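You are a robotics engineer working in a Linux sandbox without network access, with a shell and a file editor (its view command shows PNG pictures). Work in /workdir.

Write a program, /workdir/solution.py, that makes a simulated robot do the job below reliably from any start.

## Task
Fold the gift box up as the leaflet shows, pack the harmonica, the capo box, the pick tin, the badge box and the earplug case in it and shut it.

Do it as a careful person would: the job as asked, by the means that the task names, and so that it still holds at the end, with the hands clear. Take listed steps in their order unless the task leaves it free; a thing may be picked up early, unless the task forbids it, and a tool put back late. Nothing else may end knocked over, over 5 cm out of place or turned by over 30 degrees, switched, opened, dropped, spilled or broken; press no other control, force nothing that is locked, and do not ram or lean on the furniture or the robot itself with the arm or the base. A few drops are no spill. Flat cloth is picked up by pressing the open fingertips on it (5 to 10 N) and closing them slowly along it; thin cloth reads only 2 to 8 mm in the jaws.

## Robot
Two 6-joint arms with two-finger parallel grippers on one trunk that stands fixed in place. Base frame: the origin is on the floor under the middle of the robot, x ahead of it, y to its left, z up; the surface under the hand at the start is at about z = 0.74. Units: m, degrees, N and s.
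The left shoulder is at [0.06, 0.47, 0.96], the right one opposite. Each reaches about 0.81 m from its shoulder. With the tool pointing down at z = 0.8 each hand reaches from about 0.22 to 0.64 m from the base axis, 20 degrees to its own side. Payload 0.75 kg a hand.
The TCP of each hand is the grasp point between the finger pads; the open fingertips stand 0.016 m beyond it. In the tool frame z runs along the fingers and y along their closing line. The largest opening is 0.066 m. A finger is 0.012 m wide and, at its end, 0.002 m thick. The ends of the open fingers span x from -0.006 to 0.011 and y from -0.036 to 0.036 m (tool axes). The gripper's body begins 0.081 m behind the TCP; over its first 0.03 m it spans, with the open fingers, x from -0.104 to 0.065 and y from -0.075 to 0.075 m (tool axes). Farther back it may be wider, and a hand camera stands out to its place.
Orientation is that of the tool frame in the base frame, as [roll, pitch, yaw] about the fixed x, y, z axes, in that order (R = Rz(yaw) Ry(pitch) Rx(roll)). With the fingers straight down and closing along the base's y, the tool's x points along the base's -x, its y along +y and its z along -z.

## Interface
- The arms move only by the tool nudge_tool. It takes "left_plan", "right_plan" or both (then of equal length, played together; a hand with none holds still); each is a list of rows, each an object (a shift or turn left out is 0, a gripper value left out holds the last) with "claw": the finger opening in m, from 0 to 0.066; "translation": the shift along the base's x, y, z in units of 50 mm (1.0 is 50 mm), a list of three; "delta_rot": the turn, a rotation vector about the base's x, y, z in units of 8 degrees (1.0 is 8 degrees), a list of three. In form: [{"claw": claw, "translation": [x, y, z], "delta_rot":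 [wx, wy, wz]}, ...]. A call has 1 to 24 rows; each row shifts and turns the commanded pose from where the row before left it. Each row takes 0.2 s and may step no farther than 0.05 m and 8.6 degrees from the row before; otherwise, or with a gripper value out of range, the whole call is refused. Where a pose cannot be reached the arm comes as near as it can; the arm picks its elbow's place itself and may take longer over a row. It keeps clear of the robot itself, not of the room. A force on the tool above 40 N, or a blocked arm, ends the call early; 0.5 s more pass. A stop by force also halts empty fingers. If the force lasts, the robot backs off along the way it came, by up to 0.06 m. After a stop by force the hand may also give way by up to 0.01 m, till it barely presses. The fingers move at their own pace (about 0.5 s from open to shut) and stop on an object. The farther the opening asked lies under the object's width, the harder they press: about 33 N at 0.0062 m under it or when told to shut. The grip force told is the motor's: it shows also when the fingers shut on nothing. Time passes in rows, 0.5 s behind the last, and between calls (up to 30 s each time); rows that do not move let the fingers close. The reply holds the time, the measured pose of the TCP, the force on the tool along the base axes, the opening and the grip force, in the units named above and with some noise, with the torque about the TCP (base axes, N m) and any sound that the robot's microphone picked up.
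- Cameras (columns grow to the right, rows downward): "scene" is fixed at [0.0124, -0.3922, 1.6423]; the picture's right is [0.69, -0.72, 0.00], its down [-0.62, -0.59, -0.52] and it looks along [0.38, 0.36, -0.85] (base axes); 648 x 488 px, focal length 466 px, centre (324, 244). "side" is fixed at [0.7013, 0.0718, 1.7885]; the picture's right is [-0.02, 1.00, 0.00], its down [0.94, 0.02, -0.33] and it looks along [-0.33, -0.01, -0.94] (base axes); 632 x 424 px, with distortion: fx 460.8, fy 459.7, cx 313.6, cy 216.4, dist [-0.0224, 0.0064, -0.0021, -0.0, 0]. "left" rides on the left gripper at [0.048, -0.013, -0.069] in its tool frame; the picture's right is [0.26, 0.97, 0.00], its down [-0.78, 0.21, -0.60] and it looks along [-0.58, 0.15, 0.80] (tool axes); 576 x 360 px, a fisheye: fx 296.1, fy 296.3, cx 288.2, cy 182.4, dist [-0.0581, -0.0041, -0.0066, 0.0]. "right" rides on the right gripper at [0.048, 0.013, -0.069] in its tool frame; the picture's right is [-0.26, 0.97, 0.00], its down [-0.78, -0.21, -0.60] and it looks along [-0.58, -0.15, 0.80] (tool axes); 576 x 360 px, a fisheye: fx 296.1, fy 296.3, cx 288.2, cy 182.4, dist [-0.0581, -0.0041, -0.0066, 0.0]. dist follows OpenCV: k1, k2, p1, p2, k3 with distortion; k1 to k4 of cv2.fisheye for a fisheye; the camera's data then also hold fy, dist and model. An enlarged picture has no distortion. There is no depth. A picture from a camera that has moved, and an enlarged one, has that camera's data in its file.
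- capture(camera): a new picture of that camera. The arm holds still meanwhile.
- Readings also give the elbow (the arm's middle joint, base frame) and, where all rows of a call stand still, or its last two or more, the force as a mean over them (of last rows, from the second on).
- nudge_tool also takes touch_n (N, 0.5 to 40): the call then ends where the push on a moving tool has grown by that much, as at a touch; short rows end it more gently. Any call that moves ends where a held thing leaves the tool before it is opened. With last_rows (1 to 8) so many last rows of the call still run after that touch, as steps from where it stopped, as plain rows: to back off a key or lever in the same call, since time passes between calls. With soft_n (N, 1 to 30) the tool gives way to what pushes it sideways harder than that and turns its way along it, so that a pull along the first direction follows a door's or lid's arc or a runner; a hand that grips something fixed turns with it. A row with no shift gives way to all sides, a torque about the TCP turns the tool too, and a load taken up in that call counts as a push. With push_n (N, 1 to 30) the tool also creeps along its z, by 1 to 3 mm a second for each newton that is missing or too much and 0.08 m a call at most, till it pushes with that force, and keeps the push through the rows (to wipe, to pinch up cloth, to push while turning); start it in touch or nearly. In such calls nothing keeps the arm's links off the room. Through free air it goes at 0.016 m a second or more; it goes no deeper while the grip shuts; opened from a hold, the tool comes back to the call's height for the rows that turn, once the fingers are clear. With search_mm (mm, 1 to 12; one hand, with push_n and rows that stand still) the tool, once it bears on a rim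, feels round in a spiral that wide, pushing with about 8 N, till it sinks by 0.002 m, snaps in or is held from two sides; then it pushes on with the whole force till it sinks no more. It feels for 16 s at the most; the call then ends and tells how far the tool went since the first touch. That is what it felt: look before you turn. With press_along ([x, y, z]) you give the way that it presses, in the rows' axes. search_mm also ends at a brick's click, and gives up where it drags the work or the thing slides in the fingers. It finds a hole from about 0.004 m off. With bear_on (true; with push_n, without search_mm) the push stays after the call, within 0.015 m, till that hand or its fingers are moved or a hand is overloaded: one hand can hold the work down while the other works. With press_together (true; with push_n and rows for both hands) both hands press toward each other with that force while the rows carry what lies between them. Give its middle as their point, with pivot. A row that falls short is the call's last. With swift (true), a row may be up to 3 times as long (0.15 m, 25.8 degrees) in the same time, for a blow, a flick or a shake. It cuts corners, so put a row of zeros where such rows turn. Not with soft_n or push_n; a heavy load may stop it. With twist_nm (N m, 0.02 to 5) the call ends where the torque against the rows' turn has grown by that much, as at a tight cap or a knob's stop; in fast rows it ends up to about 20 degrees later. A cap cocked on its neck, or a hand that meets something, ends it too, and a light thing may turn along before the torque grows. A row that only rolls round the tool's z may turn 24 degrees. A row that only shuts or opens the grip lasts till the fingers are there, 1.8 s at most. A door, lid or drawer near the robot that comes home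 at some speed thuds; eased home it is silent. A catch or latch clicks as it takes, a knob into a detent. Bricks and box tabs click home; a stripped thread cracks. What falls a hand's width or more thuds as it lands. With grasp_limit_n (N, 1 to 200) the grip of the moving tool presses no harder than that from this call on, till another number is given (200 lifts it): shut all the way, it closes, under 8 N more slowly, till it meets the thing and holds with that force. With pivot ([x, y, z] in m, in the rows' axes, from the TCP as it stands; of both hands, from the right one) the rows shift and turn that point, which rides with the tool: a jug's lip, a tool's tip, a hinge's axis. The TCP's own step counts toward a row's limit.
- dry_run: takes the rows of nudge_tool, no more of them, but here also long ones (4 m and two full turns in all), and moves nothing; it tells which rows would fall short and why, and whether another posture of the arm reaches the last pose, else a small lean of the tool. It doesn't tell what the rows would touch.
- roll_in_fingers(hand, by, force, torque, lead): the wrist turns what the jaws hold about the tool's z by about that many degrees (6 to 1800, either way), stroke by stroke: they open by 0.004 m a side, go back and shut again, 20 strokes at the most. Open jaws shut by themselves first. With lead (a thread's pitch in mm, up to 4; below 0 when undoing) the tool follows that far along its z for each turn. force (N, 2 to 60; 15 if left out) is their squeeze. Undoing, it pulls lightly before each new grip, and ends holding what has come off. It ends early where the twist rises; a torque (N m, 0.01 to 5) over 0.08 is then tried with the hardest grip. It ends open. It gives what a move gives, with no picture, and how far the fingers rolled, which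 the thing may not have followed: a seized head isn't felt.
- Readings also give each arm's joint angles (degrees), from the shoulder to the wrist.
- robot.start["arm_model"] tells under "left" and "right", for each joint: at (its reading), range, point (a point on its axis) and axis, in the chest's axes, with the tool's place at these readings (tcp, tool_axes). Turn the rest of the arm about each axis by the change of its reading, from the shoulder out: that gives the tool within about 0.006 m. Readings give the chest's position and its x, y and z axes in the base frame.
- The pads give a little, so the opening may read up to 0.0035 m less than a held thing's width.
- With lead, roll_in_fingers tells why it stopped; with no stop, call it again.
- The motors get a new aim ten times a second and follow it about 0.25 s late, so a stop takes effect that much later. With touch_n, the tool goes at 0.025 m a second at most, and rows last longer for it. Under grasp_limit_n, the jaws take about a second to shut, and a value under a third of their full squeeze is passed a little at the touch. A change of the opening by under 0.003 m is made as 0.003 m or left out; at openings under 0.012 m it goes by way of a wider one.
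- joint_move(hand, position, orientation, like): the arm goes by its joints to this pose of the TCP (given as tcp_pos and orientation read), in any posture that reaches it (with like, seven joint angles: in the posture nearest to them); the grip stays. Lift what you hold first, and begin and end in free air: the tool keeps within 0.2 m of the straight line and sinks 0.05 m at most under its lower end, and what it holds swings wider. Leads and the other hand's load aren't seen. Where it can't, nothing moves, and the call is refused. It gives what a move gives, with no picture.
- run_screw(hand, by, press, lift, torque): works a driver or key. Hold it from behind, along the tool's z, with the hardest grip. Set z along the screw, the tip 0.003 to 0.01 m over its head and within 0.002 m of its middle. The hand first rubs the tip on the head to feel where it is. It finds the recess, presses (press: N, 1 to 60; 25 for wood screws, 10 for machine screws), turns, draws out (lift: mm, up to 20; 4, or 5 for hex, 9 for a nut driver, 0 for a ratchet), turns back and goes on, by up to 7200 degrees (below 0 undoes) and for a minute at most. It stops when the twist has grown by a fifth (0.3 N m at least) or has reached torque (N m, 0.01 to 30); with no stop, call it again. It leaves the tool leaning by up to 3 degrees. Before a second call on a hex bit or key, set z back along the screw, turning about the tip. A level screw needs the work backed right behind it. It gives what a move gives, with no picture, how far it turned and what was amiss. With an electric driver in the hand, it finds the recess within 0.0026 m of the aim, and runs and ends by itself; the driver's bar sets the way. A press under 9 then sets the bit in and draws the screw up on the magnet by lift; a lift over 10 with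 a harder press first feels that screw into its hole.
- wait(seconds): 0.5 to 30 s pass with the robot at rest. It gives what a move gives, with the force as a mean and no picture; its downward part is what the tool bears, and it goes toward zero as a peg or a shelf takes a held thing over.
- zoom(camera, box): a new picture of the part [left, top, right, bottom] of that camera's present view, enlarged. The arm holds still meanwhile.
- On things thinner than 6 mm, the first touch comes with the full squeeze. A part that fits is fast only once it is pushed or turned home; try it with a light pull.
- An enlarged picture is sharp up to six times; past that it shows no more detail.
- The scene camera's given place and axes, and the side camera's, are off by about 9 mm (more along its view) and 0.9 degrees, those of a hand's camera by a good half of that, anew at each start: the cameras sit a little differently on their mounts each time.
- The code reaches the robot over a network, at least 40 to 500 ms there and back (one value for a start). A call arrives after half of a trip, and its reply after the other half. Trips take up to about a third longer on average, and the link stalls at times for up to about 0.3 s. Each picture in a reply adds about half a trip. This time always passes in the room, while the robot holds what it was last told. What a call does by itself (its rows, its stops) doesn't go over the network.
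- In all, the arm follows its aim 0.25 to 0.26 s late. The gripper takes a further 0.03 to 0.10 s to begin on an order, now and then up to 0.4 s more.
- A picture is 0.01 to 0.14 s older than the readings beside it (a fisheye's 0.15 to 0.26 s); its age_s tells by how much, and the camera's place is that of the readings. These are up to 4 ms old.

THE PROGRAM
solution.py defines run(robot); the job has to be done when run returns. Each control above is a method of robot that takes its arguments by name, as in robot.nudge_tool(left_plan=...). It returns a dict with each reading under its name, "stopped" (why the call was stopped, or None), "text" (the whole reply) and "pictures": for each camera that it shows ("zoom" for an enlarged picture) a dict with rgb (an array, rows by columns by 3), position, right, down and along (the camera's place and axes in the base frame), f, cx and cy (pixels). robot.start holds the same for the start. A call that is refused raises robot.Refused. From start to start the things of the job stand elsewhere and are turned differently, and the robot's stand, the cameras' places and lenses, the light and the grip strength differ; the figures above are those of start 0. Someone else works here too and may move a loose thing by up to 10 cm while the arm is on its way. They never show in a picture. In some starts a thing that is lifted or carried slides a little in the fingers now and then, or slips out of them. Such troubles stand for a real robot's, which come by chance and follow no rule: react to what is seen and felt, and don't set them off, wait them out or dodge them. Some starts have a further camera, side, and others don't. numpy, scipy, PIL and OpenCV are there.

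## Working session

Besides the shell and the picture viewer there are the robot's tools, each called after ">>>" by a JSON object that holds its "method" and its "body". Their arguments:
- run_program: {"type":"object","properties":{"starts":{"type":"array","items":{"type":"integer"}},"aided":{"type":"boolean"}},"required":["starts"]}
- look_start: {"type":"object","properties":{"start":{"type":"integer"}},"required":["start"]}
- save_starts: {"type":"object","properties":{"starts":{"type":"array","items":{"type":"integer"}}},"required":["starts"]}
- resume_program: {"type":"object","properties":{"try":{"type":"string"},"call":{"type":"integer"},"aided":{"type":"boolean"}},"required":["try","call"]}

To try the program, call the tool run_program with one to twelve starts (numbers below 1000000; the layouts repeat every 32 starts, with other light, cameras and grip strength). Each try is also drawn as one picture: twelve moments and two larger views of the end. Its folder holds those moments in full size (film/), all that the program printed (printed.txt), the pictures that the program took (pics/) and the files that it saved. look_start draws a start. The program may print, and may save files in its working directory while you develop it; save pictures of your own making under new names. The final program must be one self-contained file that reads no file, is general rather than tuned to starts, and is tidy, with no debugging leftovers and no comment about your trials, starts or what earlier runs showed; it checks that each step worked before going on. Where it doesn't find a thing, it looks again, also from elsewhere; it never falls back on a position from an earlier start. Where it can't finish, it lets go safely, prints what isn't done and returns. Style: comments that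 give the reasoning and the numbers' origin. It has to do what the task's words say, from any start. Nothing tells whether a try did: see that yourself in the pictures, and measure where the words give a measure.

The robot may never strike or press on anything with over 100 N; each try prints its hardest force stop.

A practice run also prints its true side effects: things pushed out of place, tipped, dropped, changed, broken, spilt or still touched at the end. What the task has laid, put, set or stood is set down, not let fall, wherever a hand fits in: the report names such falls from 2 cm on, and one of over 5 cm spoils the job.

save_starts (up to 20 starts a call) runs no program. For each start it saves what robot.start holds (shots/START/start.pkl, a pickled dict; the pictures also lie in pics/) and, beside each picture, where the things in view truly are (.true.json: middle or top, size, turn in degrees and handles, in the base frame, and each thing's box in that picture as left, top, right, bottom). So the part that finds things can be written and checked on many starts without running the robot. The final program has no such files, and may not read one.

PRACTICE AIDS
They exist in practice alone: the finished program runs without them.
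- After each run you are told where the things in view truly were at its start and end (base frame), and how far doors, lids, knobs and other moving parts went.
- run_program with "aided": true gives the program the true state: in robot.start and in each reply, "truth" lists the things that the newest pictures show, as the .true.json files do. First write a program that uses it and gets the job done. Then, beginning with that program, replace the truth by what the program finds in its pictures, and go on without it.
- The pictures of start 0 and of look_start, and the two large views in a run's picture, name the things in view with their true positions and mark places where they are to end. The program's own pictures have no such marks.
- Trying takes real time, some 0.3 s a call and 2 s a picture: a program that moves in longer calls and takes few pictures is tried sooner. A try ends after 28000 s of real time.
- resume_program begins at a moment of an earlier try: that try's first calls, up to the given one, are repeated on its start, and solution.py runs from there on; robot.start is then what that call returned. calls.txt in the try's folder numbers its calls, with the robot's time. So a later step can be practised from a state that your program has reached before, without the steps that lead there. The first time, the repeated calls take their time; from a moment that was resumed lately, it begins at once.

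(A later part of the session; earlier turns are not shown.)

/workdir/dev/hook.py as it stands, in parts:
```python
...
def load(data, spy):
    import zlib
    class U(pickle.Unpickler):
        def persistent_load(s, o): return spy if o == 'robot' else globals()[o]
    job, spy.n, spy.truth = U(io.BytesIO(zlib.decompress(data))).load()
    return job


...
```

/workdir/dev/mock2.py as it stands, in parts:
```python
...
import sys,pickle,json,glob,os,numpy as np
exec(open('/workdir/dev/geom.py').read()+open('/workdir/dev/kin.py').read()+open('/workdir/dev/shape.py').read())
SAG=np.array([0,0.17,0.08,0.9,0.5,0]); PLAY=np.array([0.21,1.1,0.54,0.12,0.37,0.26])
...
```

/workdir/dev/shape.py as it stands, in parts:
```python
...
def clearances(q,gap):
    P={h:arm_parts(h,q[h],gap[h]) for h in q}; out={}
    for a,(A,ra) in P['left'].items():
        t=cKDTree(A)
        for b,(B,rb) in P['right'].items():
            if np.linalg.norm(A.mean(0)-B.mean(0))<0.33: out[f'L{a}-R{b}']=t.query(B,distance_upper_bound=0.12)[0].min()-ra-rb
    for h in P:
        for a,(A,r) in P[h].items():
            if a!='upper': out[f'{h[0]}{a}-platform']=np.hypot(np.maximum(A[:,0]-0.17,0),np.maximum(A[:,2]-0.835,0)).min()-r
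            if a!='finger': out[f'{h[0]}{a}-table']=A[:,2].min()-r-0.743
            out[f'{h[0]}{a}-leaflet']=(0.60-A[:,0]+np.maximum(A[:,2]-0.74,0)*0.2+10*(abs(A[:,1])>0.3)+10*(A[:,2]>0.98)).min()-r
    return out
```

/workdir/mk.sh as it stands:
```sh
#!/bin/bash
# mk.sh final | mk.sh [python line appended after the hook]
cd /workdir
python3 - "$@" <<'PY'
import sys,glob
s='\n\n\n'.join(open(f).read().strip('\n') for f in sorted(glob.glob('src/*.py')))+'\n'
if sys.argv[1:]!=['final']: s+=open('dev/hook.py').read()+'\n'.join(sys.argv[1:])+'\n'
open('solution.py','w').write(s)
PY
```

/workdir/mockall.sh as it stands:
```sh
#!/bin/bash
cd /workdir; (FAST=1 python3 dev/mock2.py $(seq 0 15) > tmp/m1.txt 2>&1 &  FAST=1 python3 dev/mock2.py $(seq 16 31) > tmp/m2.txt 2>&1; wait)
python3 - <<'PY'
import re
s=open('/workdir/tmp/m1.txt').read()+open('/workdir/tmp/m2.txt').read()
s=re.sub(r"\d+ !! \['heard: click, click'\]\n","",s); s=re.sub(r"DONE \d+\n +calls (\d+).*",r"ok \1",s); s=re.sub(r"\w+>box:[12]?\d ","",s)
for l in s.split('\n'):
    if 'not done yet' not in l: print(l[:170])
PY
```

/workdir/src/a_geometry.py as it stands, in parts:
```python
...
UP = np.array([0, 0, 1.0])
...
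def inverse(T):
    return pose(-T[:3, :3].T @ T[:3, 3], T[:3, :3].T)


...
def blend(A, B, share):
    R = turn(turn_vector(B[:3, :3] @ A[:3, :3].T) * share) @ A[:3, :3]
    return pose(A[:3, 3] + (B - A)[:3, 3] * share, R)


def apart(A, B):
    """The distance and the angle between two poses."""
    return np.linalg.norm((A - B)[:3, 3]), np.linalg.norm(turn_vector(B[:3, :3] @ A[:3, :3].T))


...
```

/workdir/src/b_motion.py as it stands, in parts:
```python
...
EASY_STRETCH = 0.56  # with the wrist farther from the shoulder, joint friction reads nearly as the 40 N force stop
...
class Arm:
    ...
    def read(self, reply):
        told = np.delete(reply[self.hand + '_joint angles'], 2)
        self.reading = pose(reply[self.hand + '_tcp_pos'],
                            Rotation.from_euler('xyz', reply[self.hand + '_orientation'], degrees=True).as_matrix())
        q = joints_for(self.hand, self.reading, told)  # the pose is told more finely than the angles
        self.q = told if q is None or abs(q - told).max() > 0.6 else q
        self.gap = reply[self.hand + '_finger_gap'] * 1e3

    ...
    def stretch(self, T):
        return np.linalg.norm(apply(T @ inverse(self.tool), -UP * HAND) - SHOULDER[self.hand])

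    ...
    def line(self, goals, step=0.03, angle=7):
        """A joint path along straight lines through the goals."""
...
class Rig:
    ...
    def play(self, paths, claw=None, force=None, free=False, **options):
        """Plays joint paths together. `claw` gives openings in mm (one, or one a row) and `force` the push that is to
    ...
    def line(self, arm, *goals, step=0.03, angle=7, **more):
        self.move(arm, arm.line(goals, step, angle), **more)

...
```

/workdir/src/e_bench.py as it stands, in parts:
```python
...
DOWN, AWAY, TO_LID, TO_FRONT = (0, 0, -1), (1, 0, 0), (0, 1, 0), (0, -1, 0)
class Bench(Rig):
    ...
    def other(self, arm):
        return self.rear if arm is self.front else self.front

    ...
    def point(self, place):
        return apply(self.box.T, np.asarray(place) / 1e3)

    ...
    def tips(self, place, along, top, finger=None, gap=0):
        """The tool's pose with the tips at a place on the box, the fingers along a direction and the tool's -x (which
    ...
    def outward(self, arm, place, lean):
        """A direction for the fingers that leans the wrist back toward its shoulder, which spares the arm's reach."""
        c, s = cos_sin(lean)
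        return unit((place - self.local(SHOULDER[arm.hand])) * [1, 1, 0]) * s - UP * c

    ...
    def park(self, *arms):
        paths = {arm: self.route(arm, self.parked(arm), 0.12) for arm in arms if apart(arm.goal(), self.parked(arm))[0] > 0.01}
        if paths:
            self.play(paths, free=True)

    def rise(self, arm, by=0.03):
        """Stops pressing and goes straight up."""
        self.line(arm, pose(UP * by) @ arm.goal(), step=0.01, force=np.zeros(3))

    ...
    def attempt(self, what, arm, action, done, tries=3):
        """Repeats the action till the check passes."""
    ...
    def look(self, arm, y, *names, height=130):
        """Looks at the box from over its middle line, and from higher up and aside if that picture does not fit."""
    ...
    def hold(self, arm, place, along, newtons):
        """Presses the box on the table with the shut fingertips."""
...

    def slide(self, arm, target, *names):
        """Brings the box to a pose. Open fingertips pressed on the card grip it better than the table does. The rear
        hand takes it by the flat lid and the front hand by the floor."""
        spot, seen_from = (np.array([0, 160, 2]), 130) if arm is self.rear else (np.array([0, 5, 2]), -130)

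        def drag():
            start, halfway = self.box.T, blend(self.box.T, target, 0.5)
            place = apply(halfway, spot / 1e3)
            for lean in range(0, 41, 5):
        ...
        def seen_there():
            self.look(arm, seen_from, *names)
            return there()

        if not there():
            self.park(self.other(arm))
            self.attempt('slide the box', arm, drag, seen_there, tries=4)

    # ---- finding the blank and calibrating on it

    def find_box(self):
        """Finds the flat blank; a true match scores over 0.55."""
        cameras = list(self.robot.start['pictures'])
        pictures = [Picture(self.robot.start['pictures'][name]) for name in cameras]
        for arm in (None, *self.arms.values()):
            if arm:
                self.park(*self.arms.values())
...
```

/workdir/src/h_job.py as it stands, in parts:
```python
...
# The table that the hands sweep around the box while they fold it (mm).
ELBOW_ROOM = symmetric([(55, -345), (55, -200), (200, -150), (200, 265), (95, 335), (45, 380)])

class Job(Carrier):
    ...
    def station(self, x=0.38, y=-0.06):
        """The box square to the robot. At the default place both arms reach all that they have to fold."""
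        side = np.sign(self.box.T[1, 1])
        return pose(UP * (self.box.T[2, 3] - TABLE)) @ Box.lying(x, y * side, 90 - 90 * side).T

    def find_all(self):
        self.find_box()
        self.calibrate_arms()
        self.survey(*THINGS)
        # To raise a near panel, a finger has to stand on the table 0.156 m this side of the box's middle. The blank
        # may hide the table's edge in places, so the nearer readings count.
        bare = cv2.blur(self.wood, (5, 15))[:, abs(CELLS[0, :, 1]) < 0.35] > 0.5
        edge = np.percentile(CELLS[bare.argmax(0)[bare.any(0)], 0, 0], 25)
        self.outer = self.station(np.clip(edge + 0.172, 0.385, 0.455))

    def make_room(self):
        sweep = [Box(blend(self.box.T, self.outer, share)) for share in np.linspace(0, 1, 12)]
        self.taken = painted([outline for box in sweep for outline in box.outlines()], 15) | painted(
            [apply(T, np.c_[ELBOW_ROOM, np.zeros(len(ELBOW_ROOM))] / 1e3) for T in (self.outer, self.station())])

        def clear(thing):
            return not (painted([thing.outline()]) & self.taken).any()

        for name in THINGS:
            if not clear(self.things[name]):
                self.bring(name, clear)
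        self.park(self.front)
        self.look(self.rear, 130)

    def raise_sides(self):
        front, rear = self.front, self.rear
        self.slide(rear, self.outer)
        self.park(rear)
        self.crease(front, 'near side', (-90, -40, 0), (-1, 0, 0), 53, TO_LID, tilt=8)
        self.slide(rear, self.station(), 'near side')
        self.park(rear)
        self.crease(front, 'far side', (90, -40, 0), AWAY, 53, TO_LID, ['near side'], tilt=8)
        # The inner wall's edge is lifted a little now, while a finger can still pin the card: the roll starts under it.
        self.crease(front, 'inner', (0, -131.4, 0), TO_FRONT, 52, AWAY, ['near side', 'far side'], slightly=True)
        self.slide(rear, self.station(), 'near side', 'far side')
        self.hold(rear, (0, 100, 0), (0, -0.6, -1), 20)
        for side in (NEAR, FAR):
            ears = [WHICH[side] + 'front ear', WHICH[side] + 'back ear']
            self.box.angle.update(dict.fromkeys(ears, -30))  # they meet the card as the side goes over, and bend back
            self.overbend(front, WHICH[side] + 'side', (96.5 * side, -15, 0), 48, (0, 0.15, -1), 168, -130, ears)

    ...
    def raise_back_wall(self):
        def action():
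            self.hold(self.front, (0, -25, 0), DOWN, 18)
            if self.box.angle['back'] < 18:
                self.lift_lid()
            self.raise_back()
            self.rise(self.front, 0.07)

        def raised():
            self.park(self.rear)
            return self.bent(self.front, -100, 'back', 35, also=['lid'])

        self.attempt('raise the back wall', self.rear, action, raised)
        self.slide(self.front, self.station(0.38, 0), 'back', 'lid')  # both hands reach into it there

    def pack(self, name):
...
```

View /workdir/runs/059_start23/film.png

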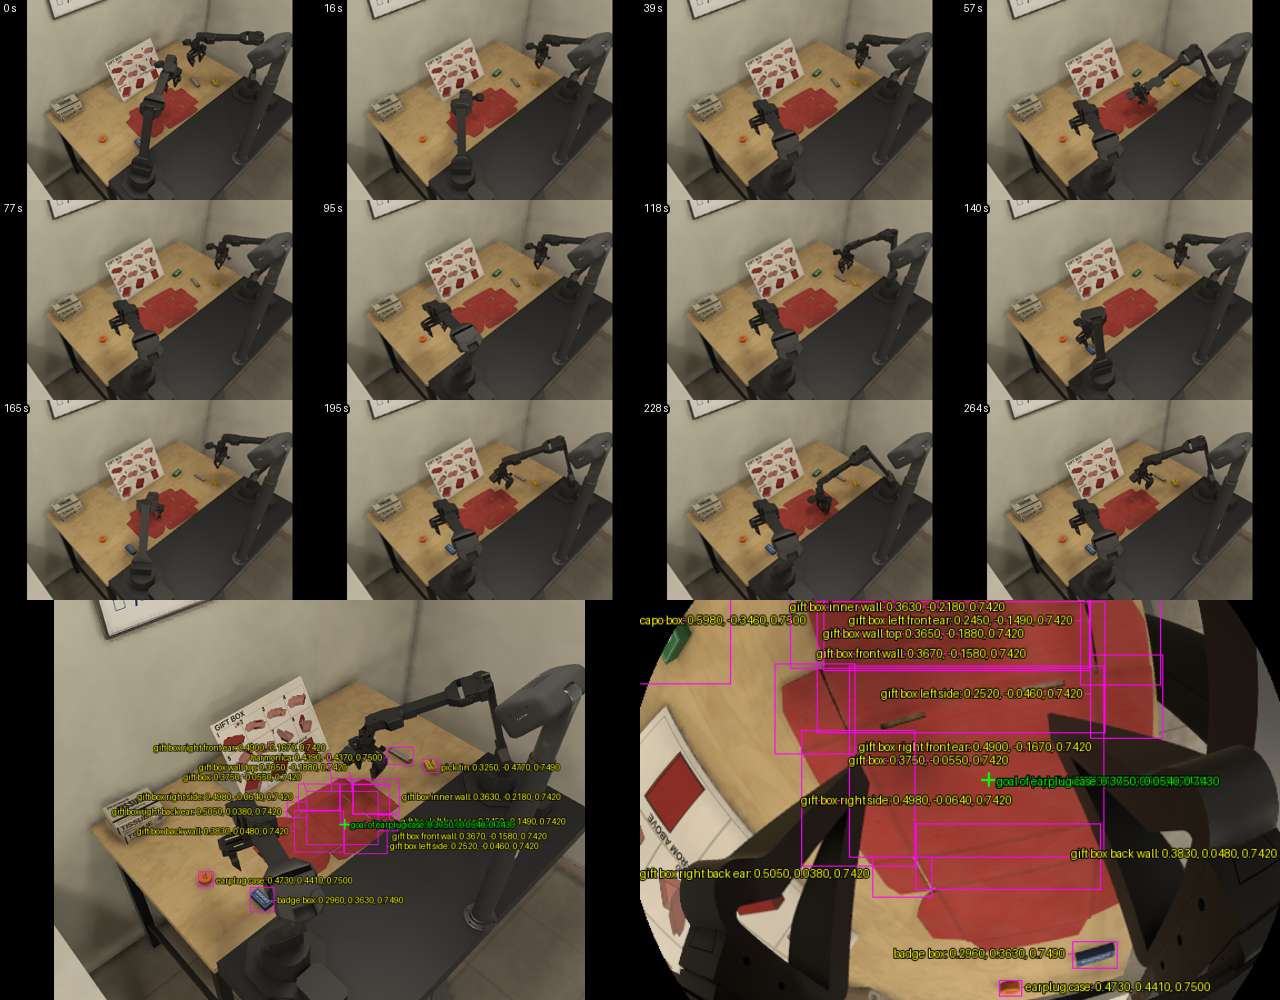

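```bash
cd /workdir; python3 - <<'EOF'
import pickle,numpy as np
np.set_printoptions(precision=1,suppress=True)
L=pickle.load(open('runs/059_start23/log.pkl','rb'))
for r in L:
    if 100<=r['n']<=117:
        a=r['arms']['left']; T=a['T']; t={x['name']:x for x in r['truth']}
        print(r['n'],r['stack'][:2],T[:3,3]*1e3,round(np.degrees(np.arctan2(T[1,1],T[0,1])),1),a['q'],r['F']['left'],t.get('gift box',{}).get('centre'),t.get('gift box',{}).get('yaw'), t.get('gift box back wall',{}).get('axis'))
EOF
```

```text
100 ['go:949', 'drag:1024'] [402.2  95.5 753.4] 40.2 [47.7 45.6 76.2 -0.9 59.2 -2. ] [4.2, -5.0, 4.2] [0.388, -0.06, 0.741] -4.0 [1.0, -0.07, 0.0]
101 ['line:455', 'drag:1025'] [401.4  96.7 742.8] 40.2 [47.7 46.1 77.6 -0.9 56.8 -2.1] [4.7, -4.3, 7.4] [0.388, -0.06, 0.742] -4.0 [1.0, -0.07, 0.0]
102 ['push:459', 'drag:1027'] [401.5  96.5 742.7] 40.0 [47.6 46.1 77.6 -0.7 56.7 -2.5] [9.4, -9.8, 14.5] [0.388, -0.06, 0.742] -4.0 [1.0, -0.07, 0.0]
103 ['drag:1031', 'slide:1047'] [397.7  98.5 742.6] 42.4 [47.8 45.2 79.4 -0.7 55.5  0.1] [18.7, -15.6, 12.0] [0.386, -0.059, 0.742] -4.0 [1.0, -0.07, 0.0]
104 ['drag:1032', 'slide:1047'] [390.7 101.2 742.5] 44.8 [48.1 44.3 81.2 -0.7 54.9  2.9] [18.6, -14.7, 10.5] [0.381, -0.057, 0.742] -4.0 [1.0, -0.06, 0.0]
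105 ['drag:1033', 'slide:1047'] [390.7 101.1 742.5] 44.9 [48.2 44.3 81.3 -0.7 54.7  3. ] [14.6, -11.7, 12.3] [0.381, -0.057, 0.742] -4.0 [1.0, -0.06, 0.0]
106 ['line:455', 'rise:962'] [383.1 102.7 756. ] 44.2 [48.7 42.7 81.4 -0.6 57.8  2.8] [-3.2, 4.1, -8.8] [0.38, -0.057, 0.742] -3.0 [1.0, -0.06, 0.0]
107 ['go:949', 'look:998'] [385.9  70.6 867.5] -0.2 [ 51.3  36.6  69.4  -1.2  74.2 -38.9] [-2.4, 3.3, -9.0] [0.38, -0.057, 0.742] -3.0 [1.0, -0.06, 0.0]
108 ['wait:474', 'view:481'] [386.3  70.2 870.1] -0.4 [ 51.3  36.6  68.9  -1.2  74.7 -39.1] [-3.3, 3.3, -8.3] [0.38, -0.057, 0.742] -3.0 [1.0, -0.06, 0.0]
109 ['capture:477', 'view:484'] [386.3  70.2 870.1] -0.4 [ 51.3  36.6  68.9  -1.2  74.7 -39.1] None [0.38, -0.057, 0.742] -3.0 [1.0, -0.06, 0.0]
110 ['go:949', 'drag:1024'] [391.   99.7 753.9] 40.3 [48.3 43.5 80.3 -0.7 57.  -1.5] [4.6, -4.2, 5.5] [0.38, -0.057, 0.742] -3.0 [1.0, -0.06, 0.0]
111 ['line:455', 'drag:1025'] [391.1 100.  742.7] 40.3 [48.3 44.6 80.6 -0.8 55.3 -1.5] [2.7, -3.2, 9.5] [0.38, -0.057, 0.742] -3.0 [1.0, -0.06, 0.0]
112 ['push:459', 'drag:1027'] [391.1 100.  742.6] 40.3 [48.2 44.6 80.6 -0.6 55.3 -1.6] [4.1, -4.0, 14.0] [0.38, -0.057, 0.742] -3.0 [1.0, -0.06, 0.0]
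113 ['drag:1031', 'slide:1047'] [391.1 100.1 742.5] 40.6 [48.2 44.6 80.7 -0.6 55.3 -1.3] [8.6, -7.8, 13.1] [0.38, -0.057, 0.742] -3.0 [1.0, -0.06, 0.0]
114 ['drag:1032', 'slide:1047'] [390.2 100.6 742.6] 42.6 [48.2 44.5 80.9 -0.6 55.3  0.7] [11.4, -7.9, 14.2] [0.38, -0.057, 0.742] -3.0 [1.0, -0.06, 0.0]
115 ['drag:1033', 'slide:1047'] [389.8 100.8 742.7] 43.1 [48.2 44.4 81.  -0.6 55.3  1.2] [9.0, -6.2, 12.9] [0.38, -0.057, 0.742] -3.0 [1.0, -0.06, 0.0]
116 ['line:455', 'rise:962'] [384.7 102.3 758.5] 43.4 [48.6 42.6 81.1 -0.8 58.   2. ] [1.0, -0.4, -8.2] [0.379, -0.056, 0.742] -3.0 [1.0, -0.06, 0.0]
117 ['go:949', 'look:998'] [386.4  69.3 869.1] -0.2 [ 51.3  37.   68.3  -1.1  75.1 -39. ] [-2.4, 3.6, -9.5] [0.379, -0.056, 0.742] -3.0 [1.0, -0.06, 0.0]
```

```bash
cd /workdir; python3 - <<'EOF'
p='src/e_bench.py'; s=open(p).read()
a=s.index('    def slide(self'); b=s.index('    # ---- finding')
s=s[:a]+'''    def slide(self, target, arm, *names):
        """Brings the box to a pose, and then leaves it to one arm. One hand presses on the floor and the other on the
        flat lid; their fingertips grip the card better than the table does."""
        def drag():
            start, held = self.box.T, {}
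            aside = np.clip((0.4 - self.point((0, 180, 0))[0]) * 1e3, -40, 40)  # keeps the gripper off the platform
            for hand, spot in ((self.front, np.array([0, -5, 0])), (self.rear, np.array([aside, 180, 0]))):
                for lean in range(0, 41, 4):
                    along = self.outward(hand, spot, lean)
                    held[hand] = inverse(start) @ self.tips(spot + UP * 2, along, AWAY)
                    if max(hand.stretch(T @ held[hand]) for T in (start, target)) < EASY_STRETCH - 0.012:
                        break
                self.hold(hand, spot, along, 6)
            # The table's friction, about 0.7 of the push, would bend the arms back by a centimetre.
            ways = {hand: ((target - start) @ T)[:3, 3] for hand, T in held.items()}
            pulls = {hand: 4.5 * way / max(np.linalg.norm(way), 0.012) - 6 * UP for hand, way in ways.items()}
            shares = np.linspace(0, 1, 4 + int(max(map(np.linalg.norm, ways.values())) / 0.008))[1:]
            self.play({hand: [hand.aim] * 2 for hand in held}, force=pulls)
            self.play({hand: hand.line([blend(start, target, share) @ T for share in shares], 1, 90)
                       for hand, T in held.items()})
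            self.play({hand: [hand.aim] * 2 for hand in held}, force=dict.fromkeys(held, -5 * UP))
            self.box.T = target

        def there():
            distance, angle = apart(self.box.T, target)
            return distance < 0.013 and angle < 3.5

        def seen_there():
            for hand in self.arms.values():
                self.rise(hand, 0.02)
            self.park(self.other(arm))
            self.look(arm, -130 if arm is self.front else 180, *names)
            return there()

        if not there():
            self.attempt('slide the box', arm, drag, seen_there, tries=4)

'''+s[b:]
open(p,'w').write(s)
p='src/h_job.py'; s=open(p).read()
s=s.replace('''may hide the table's edge in places, so the nearer readings count.''','''may hide the table's edge in places, so the nearer readings count. The platform needs 0.415 m in any case.''').replace('0.385, 0.455','0.415, 0.455')
s=s.replace('''        self.park(self.front)
        self.look(self.rear, 130)
''','''        self.park(self.rear)
        self.look(self.front, -130)
''')
s=s.replace('''        self.slide(rear, self.outer)
        self.park(rear)
''','''        self.slide(self.outer, front)
''').replace('''        self.slide(rear, self.station(), 'near side')
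        self.park(rear)
''','''        self.slide(self.station(), front, 'near side')
''').replace("self.slide(rear, self.station(), 'near side', 'far side')","self.slide(self.station(), front, 'near side', 'far side')")
s=s.replace("self.slide(rear, self.outer)","self.slide(self.outer, rear)").replace("self.slide(rear, self.station(), ","self.slide(self.station(), rear, ")
s=s.replace("        self.slide(self.front, self.station(0.38, 0), 'back', 'lid')  # both hands reach into it there\n","")
s=s.replace('''        self.attempt('raise the back wall',''','''        self.slide(self.station(y=0), self.rear)  # where both hands reach into it
        self.attempt('raise the back wall',''').replace("self.hold(self.front, (0, -25, 0), DOWN, 18)","self.hold(self.front, (0, -20, 0), (0.15, 0, -1), 18)")
s=s.replace("(200, 265), (95, 335), (45, 380)","(200, 265), (110, 345), (45, 380)")
open(p,'w').write(s)
p='dev/shape.py'; s=open(p).read()
s=s.replace("np.maximum(A[:,2]-0.835,0)).min()-r","np.maximum(A[:,2]-0.835,0)).min()-r-0.02")
open(p,'w').write(s)
EOF
./mk.sh; (python3 dev/mock2.py 11 > tmp/m1.txt & python3 dev/mock2.py 20 > tmp/m2.txt; wait); cat tmp/m1.txt tmp/m2.txt | grep -v "overbend/[gru]\|raise_back \|lift_lid\|press_home"; ./mockall.sh | grep -v "^[0-9]* [a-z:0-9 ]*ok"
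```

```text
11 harm:3 222 !! ['heard: click, click']
harm>box:16 capo>box:10 pick>box:16 badg>box:12 earp>box:3 DONE 585
   calls 585 pics 51 time 1145
     raise_sides/crease/strokes {'rbar-table': 0, 'rfish-far side': 5, 'rfish-far front ear': 2}
     raise_sides/slide/drag {'rfish-near side': 2}
     raise_sides/crease/land {'right r': -567}
     raise_sides/crease/rise {'right r': -568}
     raise_sides/crease/bent {'right r': -568}
     fold_front_ears/front_ear/go {'rbar-platform': 1}
     fold_front_ears/front_ear/claw {'rbar-platform': 1}
     fold_front_ears/front_ear {'rbar-platform': 7}
     fold_wings_and_flap/slide/drag {'Ld405-Rmotor': 4, 'Ld405-Rwrist': -4, 'Ld405-Rforearm': 1, 'rfish-near side': -1}
     fold_wings_and_flap/crease/strokes {'lbar-table': 2}
     raise_back_wall/rise {'rfish-inner': 6, 'rfish-top': 8}
     pack/bring/seek {'rfinger-platform': 4, 'right r': -565}
     pack/bring/carry {'rfinger-platform': 5, 'rd405-near side': 4}
     shut/close_lid/lower {'lfish-lid': 2}
20 badg:14 earp:5 234 !! ['heard: click, click']
harm>box:3 capo>box:12 pick>box:12 badg>box:4 earp>box:2 DONE 599
   calls 599 pics 53 time 1158
     find_all/calib/park {'left r': -594}
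     make_room/bring/carry {'ld405-leaflet': -2}
     make_room/bring/seek {'ld405-leaflet': 7}
     raise_sides/slide/drag {'lfish-table': 8, 'lfish-near side': 2}
     raise_sides/crease/strokes {'lbar-table': 0, 'lfish-far side': 5, 'lfish-far front ear': 2}
     raise_sides/crease/land {'left r': -567}
     raise_sides/crease/rise {'left r': -567}
     raise_sides/crease/bent {'left r': -568}
     fold_front_ears/front_ear/go {'lbar-platform': 1}
     fold_front_ears/front_ear/claw {'lbar-platform': 1}
     fold_front_ears/front_ear {'lbar-platform': 7}
     fold_back_ears/back_ear {'Lmotor-Rd405': 8}
     fold_wings_and_flap/slide/drag {'Lmotor-Rd405': 4, 'Lwrist-Rd405': -4, 'Lforearm-Rd405': 1, 'lfish-near side': -1}
     fold_wings_and_flap/crease/strokes {'rbar-table': 2}
     raise_back_wall/rise {'lfish-inner': 7}
     pack/bring/carry {'rd405-near side': 4, 'ld405-leaflet': -2}
     shut/close_lid/lower {'rfish-lid': 2}
0 harm:10 pick:12 capo>box:inf capo:inf PULL ok 604
2 capo:18 pick:6 harm>box:inf harm:inf PULL ok 607
3 harm:16 capo:3 badg:inf PULL badg:12 pick>box:40 ok 622
8 pick:9 badg:10 harm>box:31 ok 597
16 capo:6 pick:12 earp:7 harm>box:132 harm:164 PULL ok 621
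     find_all/calib/park {'left r': -594}
26 badg:4 capo>box:inf capo:inf PULL capo>box:34 ok 590
31 pick:14 harm>box:30 ok 582
```

```bash
cd /workdir; ls; wc -l src/*; cat mk.sh; cat dev/hook.py
```

```text
dev
lg.py
mk.sh
mockall.sh
mont.py
pics
runs
shots
solution.py
src
start0
t.sh
tmp
  253 src/a_geometry.py
  235 src/b_motion.py
  312 src/c_blank.py
   90 src/d_things.py
  221 src/e_bench.py
  352 src/f_folds.py
  172 src/g_carry.py
  173 src/h_job.py
 1808 total
#!/bin/bash
# mk.sh final | mk.sh [python line appended after the hook]
cd /workdir
python3 - "$@" <<'PY'
import sys,glob
s='\n\n\n'.join(open(f).read().strip('\n') for f in sorted(glob.glob('src/*.py')))+'\n'
if sys.argv[1:]!=['final']: s+=open('dev/hook.py').read()+'\n'.join(sys.argv[1:])+'\n'
open('solution.py','w').write(s)
PY


# ================================================================================================ development hook
import pickle, io, sys, traceback
np.set_printoptions(precision=1, suppress=True, linewidth=200)
RESUME = None
QUIET = False


class Spy:
    def __init__(s, robot):
        s.robot, s.start, s.Refused, s.n, s.truth, s.log, s.said = robot, robot.start, robot.Refused, 0, {}, [], {}
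        s.note(robot.start)

    def note(s, r):
        for t in r.get('truth', []):
            s.truth[t['name']] = dict(t, n=s.n)

    def __getattr__(s, name):
        def call(**kw):
            r = getattr(s.robot, name)(**kw)
            s.n += 1
            s.note(r)
            odd = [l[:130] for l in r['text'].split('\n') if l and not l.startswith(('left_', 'right_', 'time', 'chest', 'taken', 'left joints', 'right joints')) and 'times; it has' not in l and 'stops so far' not in l]
            if odd:
                print(s.n, '!!', odd)
            f, stack = sys._getframe(1), []
            while f:
                if f.f_code.co_name not in ('call', 'play', 'move', 'wrapped', '<lambda>', 'attempt'):
                    stack.append(f'{f.f_code.co_name}:{f.f_lineno}')
                if f.f_code.co_name == 'run': break
                f = f.f_back
            s.log.append(dict(n=s.n, name=name, stack=stack[:-1], time=r.get('time'), text=odd, truth=r.get('truth'), F={h: r.get(h + '_contact_force') for h in SIDE}))
            return r
        return call


def dump(job):
    class P(pickle.Pickler):
        def persistent_id(s, o):
            if o is job.robot: return 'robot'
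            if isinstance(o, type) and globals().get(o.__name__) is o and o.__name__ in ('Job', 'Arm', 'Box', 'Thing'): return o.__name__
    f = io.BytesIO(); P(f).dump((job, job.robot.n, job.robot.truth)); import zlib; return zlib.compress(f.getvalue(), 1)


def load(data, spy):
    import zlib
    class U(pickle.Unpickler):
        def persistent_load(s, o): return spy if o == 'robot' else globals()[o]
    job, spy.n, spy.truth = U(io.BytesIO(zlib.decompress(data))).load()
    return job


def true_angles(spy, fresh=True):
    swap = {'left': 'near', 'right': 'far'}
    if abs(spy.truth.get('gift box', {}).get('yaw', 0)) > 90: swap = {'left': 'far', 'right': 'near'}
    out = {}
    for n, t in spy.truth.items():
        if 'now' in t and (t['n'] == spy.n or not fresh):
            w = [swap.get(x, x) for x in n[9:].split() if x != 'wall']
            out[' '.join(x for x in w if x != 'lid' or len(w) == 1)] = t['now']
    return out


def spy_on():
    call0, fit0, find0 = Rig.call, fit_box, find_thing

    def call(self, name, **kw):
        try:
            return call0(self, name, **kw)
        finally:
            L = self.robot.log
            if L and 'arms' not in L[-1] and getattr(self, 'box', None):
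                L[-1]['arms'] = {h: dict(at=self.local(a.now()[:3, 3]), err=(a.now() - a.goal())[:3, 3] * 1e3, gap=a.gap, force=a.force, q=a.q, T=a.now(), cam=forward(h, a.q + a.zero) @ a.camera) for h, a in self.arms.items()}
                L[-1]['box'] = (self.box.T, dict(self.box.angle)); L[-1]['hands'] = [k[:-5] for k in kw if k.endswith('_plan')]; L[-1]['angles'] = true_angles(self.robot)
    Rig.call = call

    def fit(box, picture, names, anchor):
        b, share = fit0(box, picture, names, anchor); t = SPY.truth.get('gift box'); A = true_angles(SPY, False)
        off = '' if not t else f"off {(b.T[:2, 3] - t['centre'][:2]) * 1e3} {(heading(b.T[:, 1]) - 90 - t['yaw'] + 180) % 360 - 180:.1f}"
        SPY.log[-1]['fit'] = f"fit {share:.2f} moved {(b.T - box.T)[:2, 3] * 1e3} {off} " + ' '.join(f"{n}:{b.angle[n]:.0f}" + (f'({A[n]:.0f})' if n in A else '') for n in names)
        if share <= 0.6: print(SPY.n, SPY.log[-1]['fit'])
        return b, share

    def find(picture, name, *a, **k):
        thing, q = find0(picture, name, *a, **k); t = SPY.truth.get(name)
        off = '' if not t else f"off {(thing.xy - t['centre'][:2]) * 1e3} {(thing.yaw - t['yaw'] + 90) % 180 - 90:.0f}"
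        SPY.log[-1]['fit'] = SPY.log[-1].get('fit', '') + f" | {name} {q:.2f} " + (f"{thing.xy * 1e3} {off}" if q > 0.3 else '')
        return thing, q
    globals().update(fit_box=fit, find_thing=find)


def run(robot):
    global SPY
    SPY = spy = Spy(robot); spy_on(); states = {}
    if RESUME:
        saved = pickle.load(open(f'/workdir/runs/{RESUME[0]}/states.pkl', 'rb')); first = RESUME[1]
        job = load(saved[first][1], spy)
        if type(robot).__name__ == 'Mock': robot.adopt(job)
    else:
        job, first = Job(spy), 0
    if type(robot).__name__ == 'Mock': robot.job = job
    try:
        for i, (what, step) in enumerate(job.steps()):
            if first <= i < (RESUME[2] if RESUME and len(RESUME) > 2 else globals().get('LAST', 99)):
                states[i] = (spy.n, dump(job)); QUIET or print(f'[{i}@{spy.n}]', end=' ')
                step()
        states[i + 1] = (spy.n, dump(job))
        print('DONE', spy.n)
    except Trouble as e:
        print('TROUBLE', what, spy.n, e)
    except Exception:
        print(traceback.format_exc()[-900:])
    finally:
        pickle.dump(states, open('states.pkl', 'wb')); pickle.dump(spy.log, open('log.pkl', 'wb'))
```

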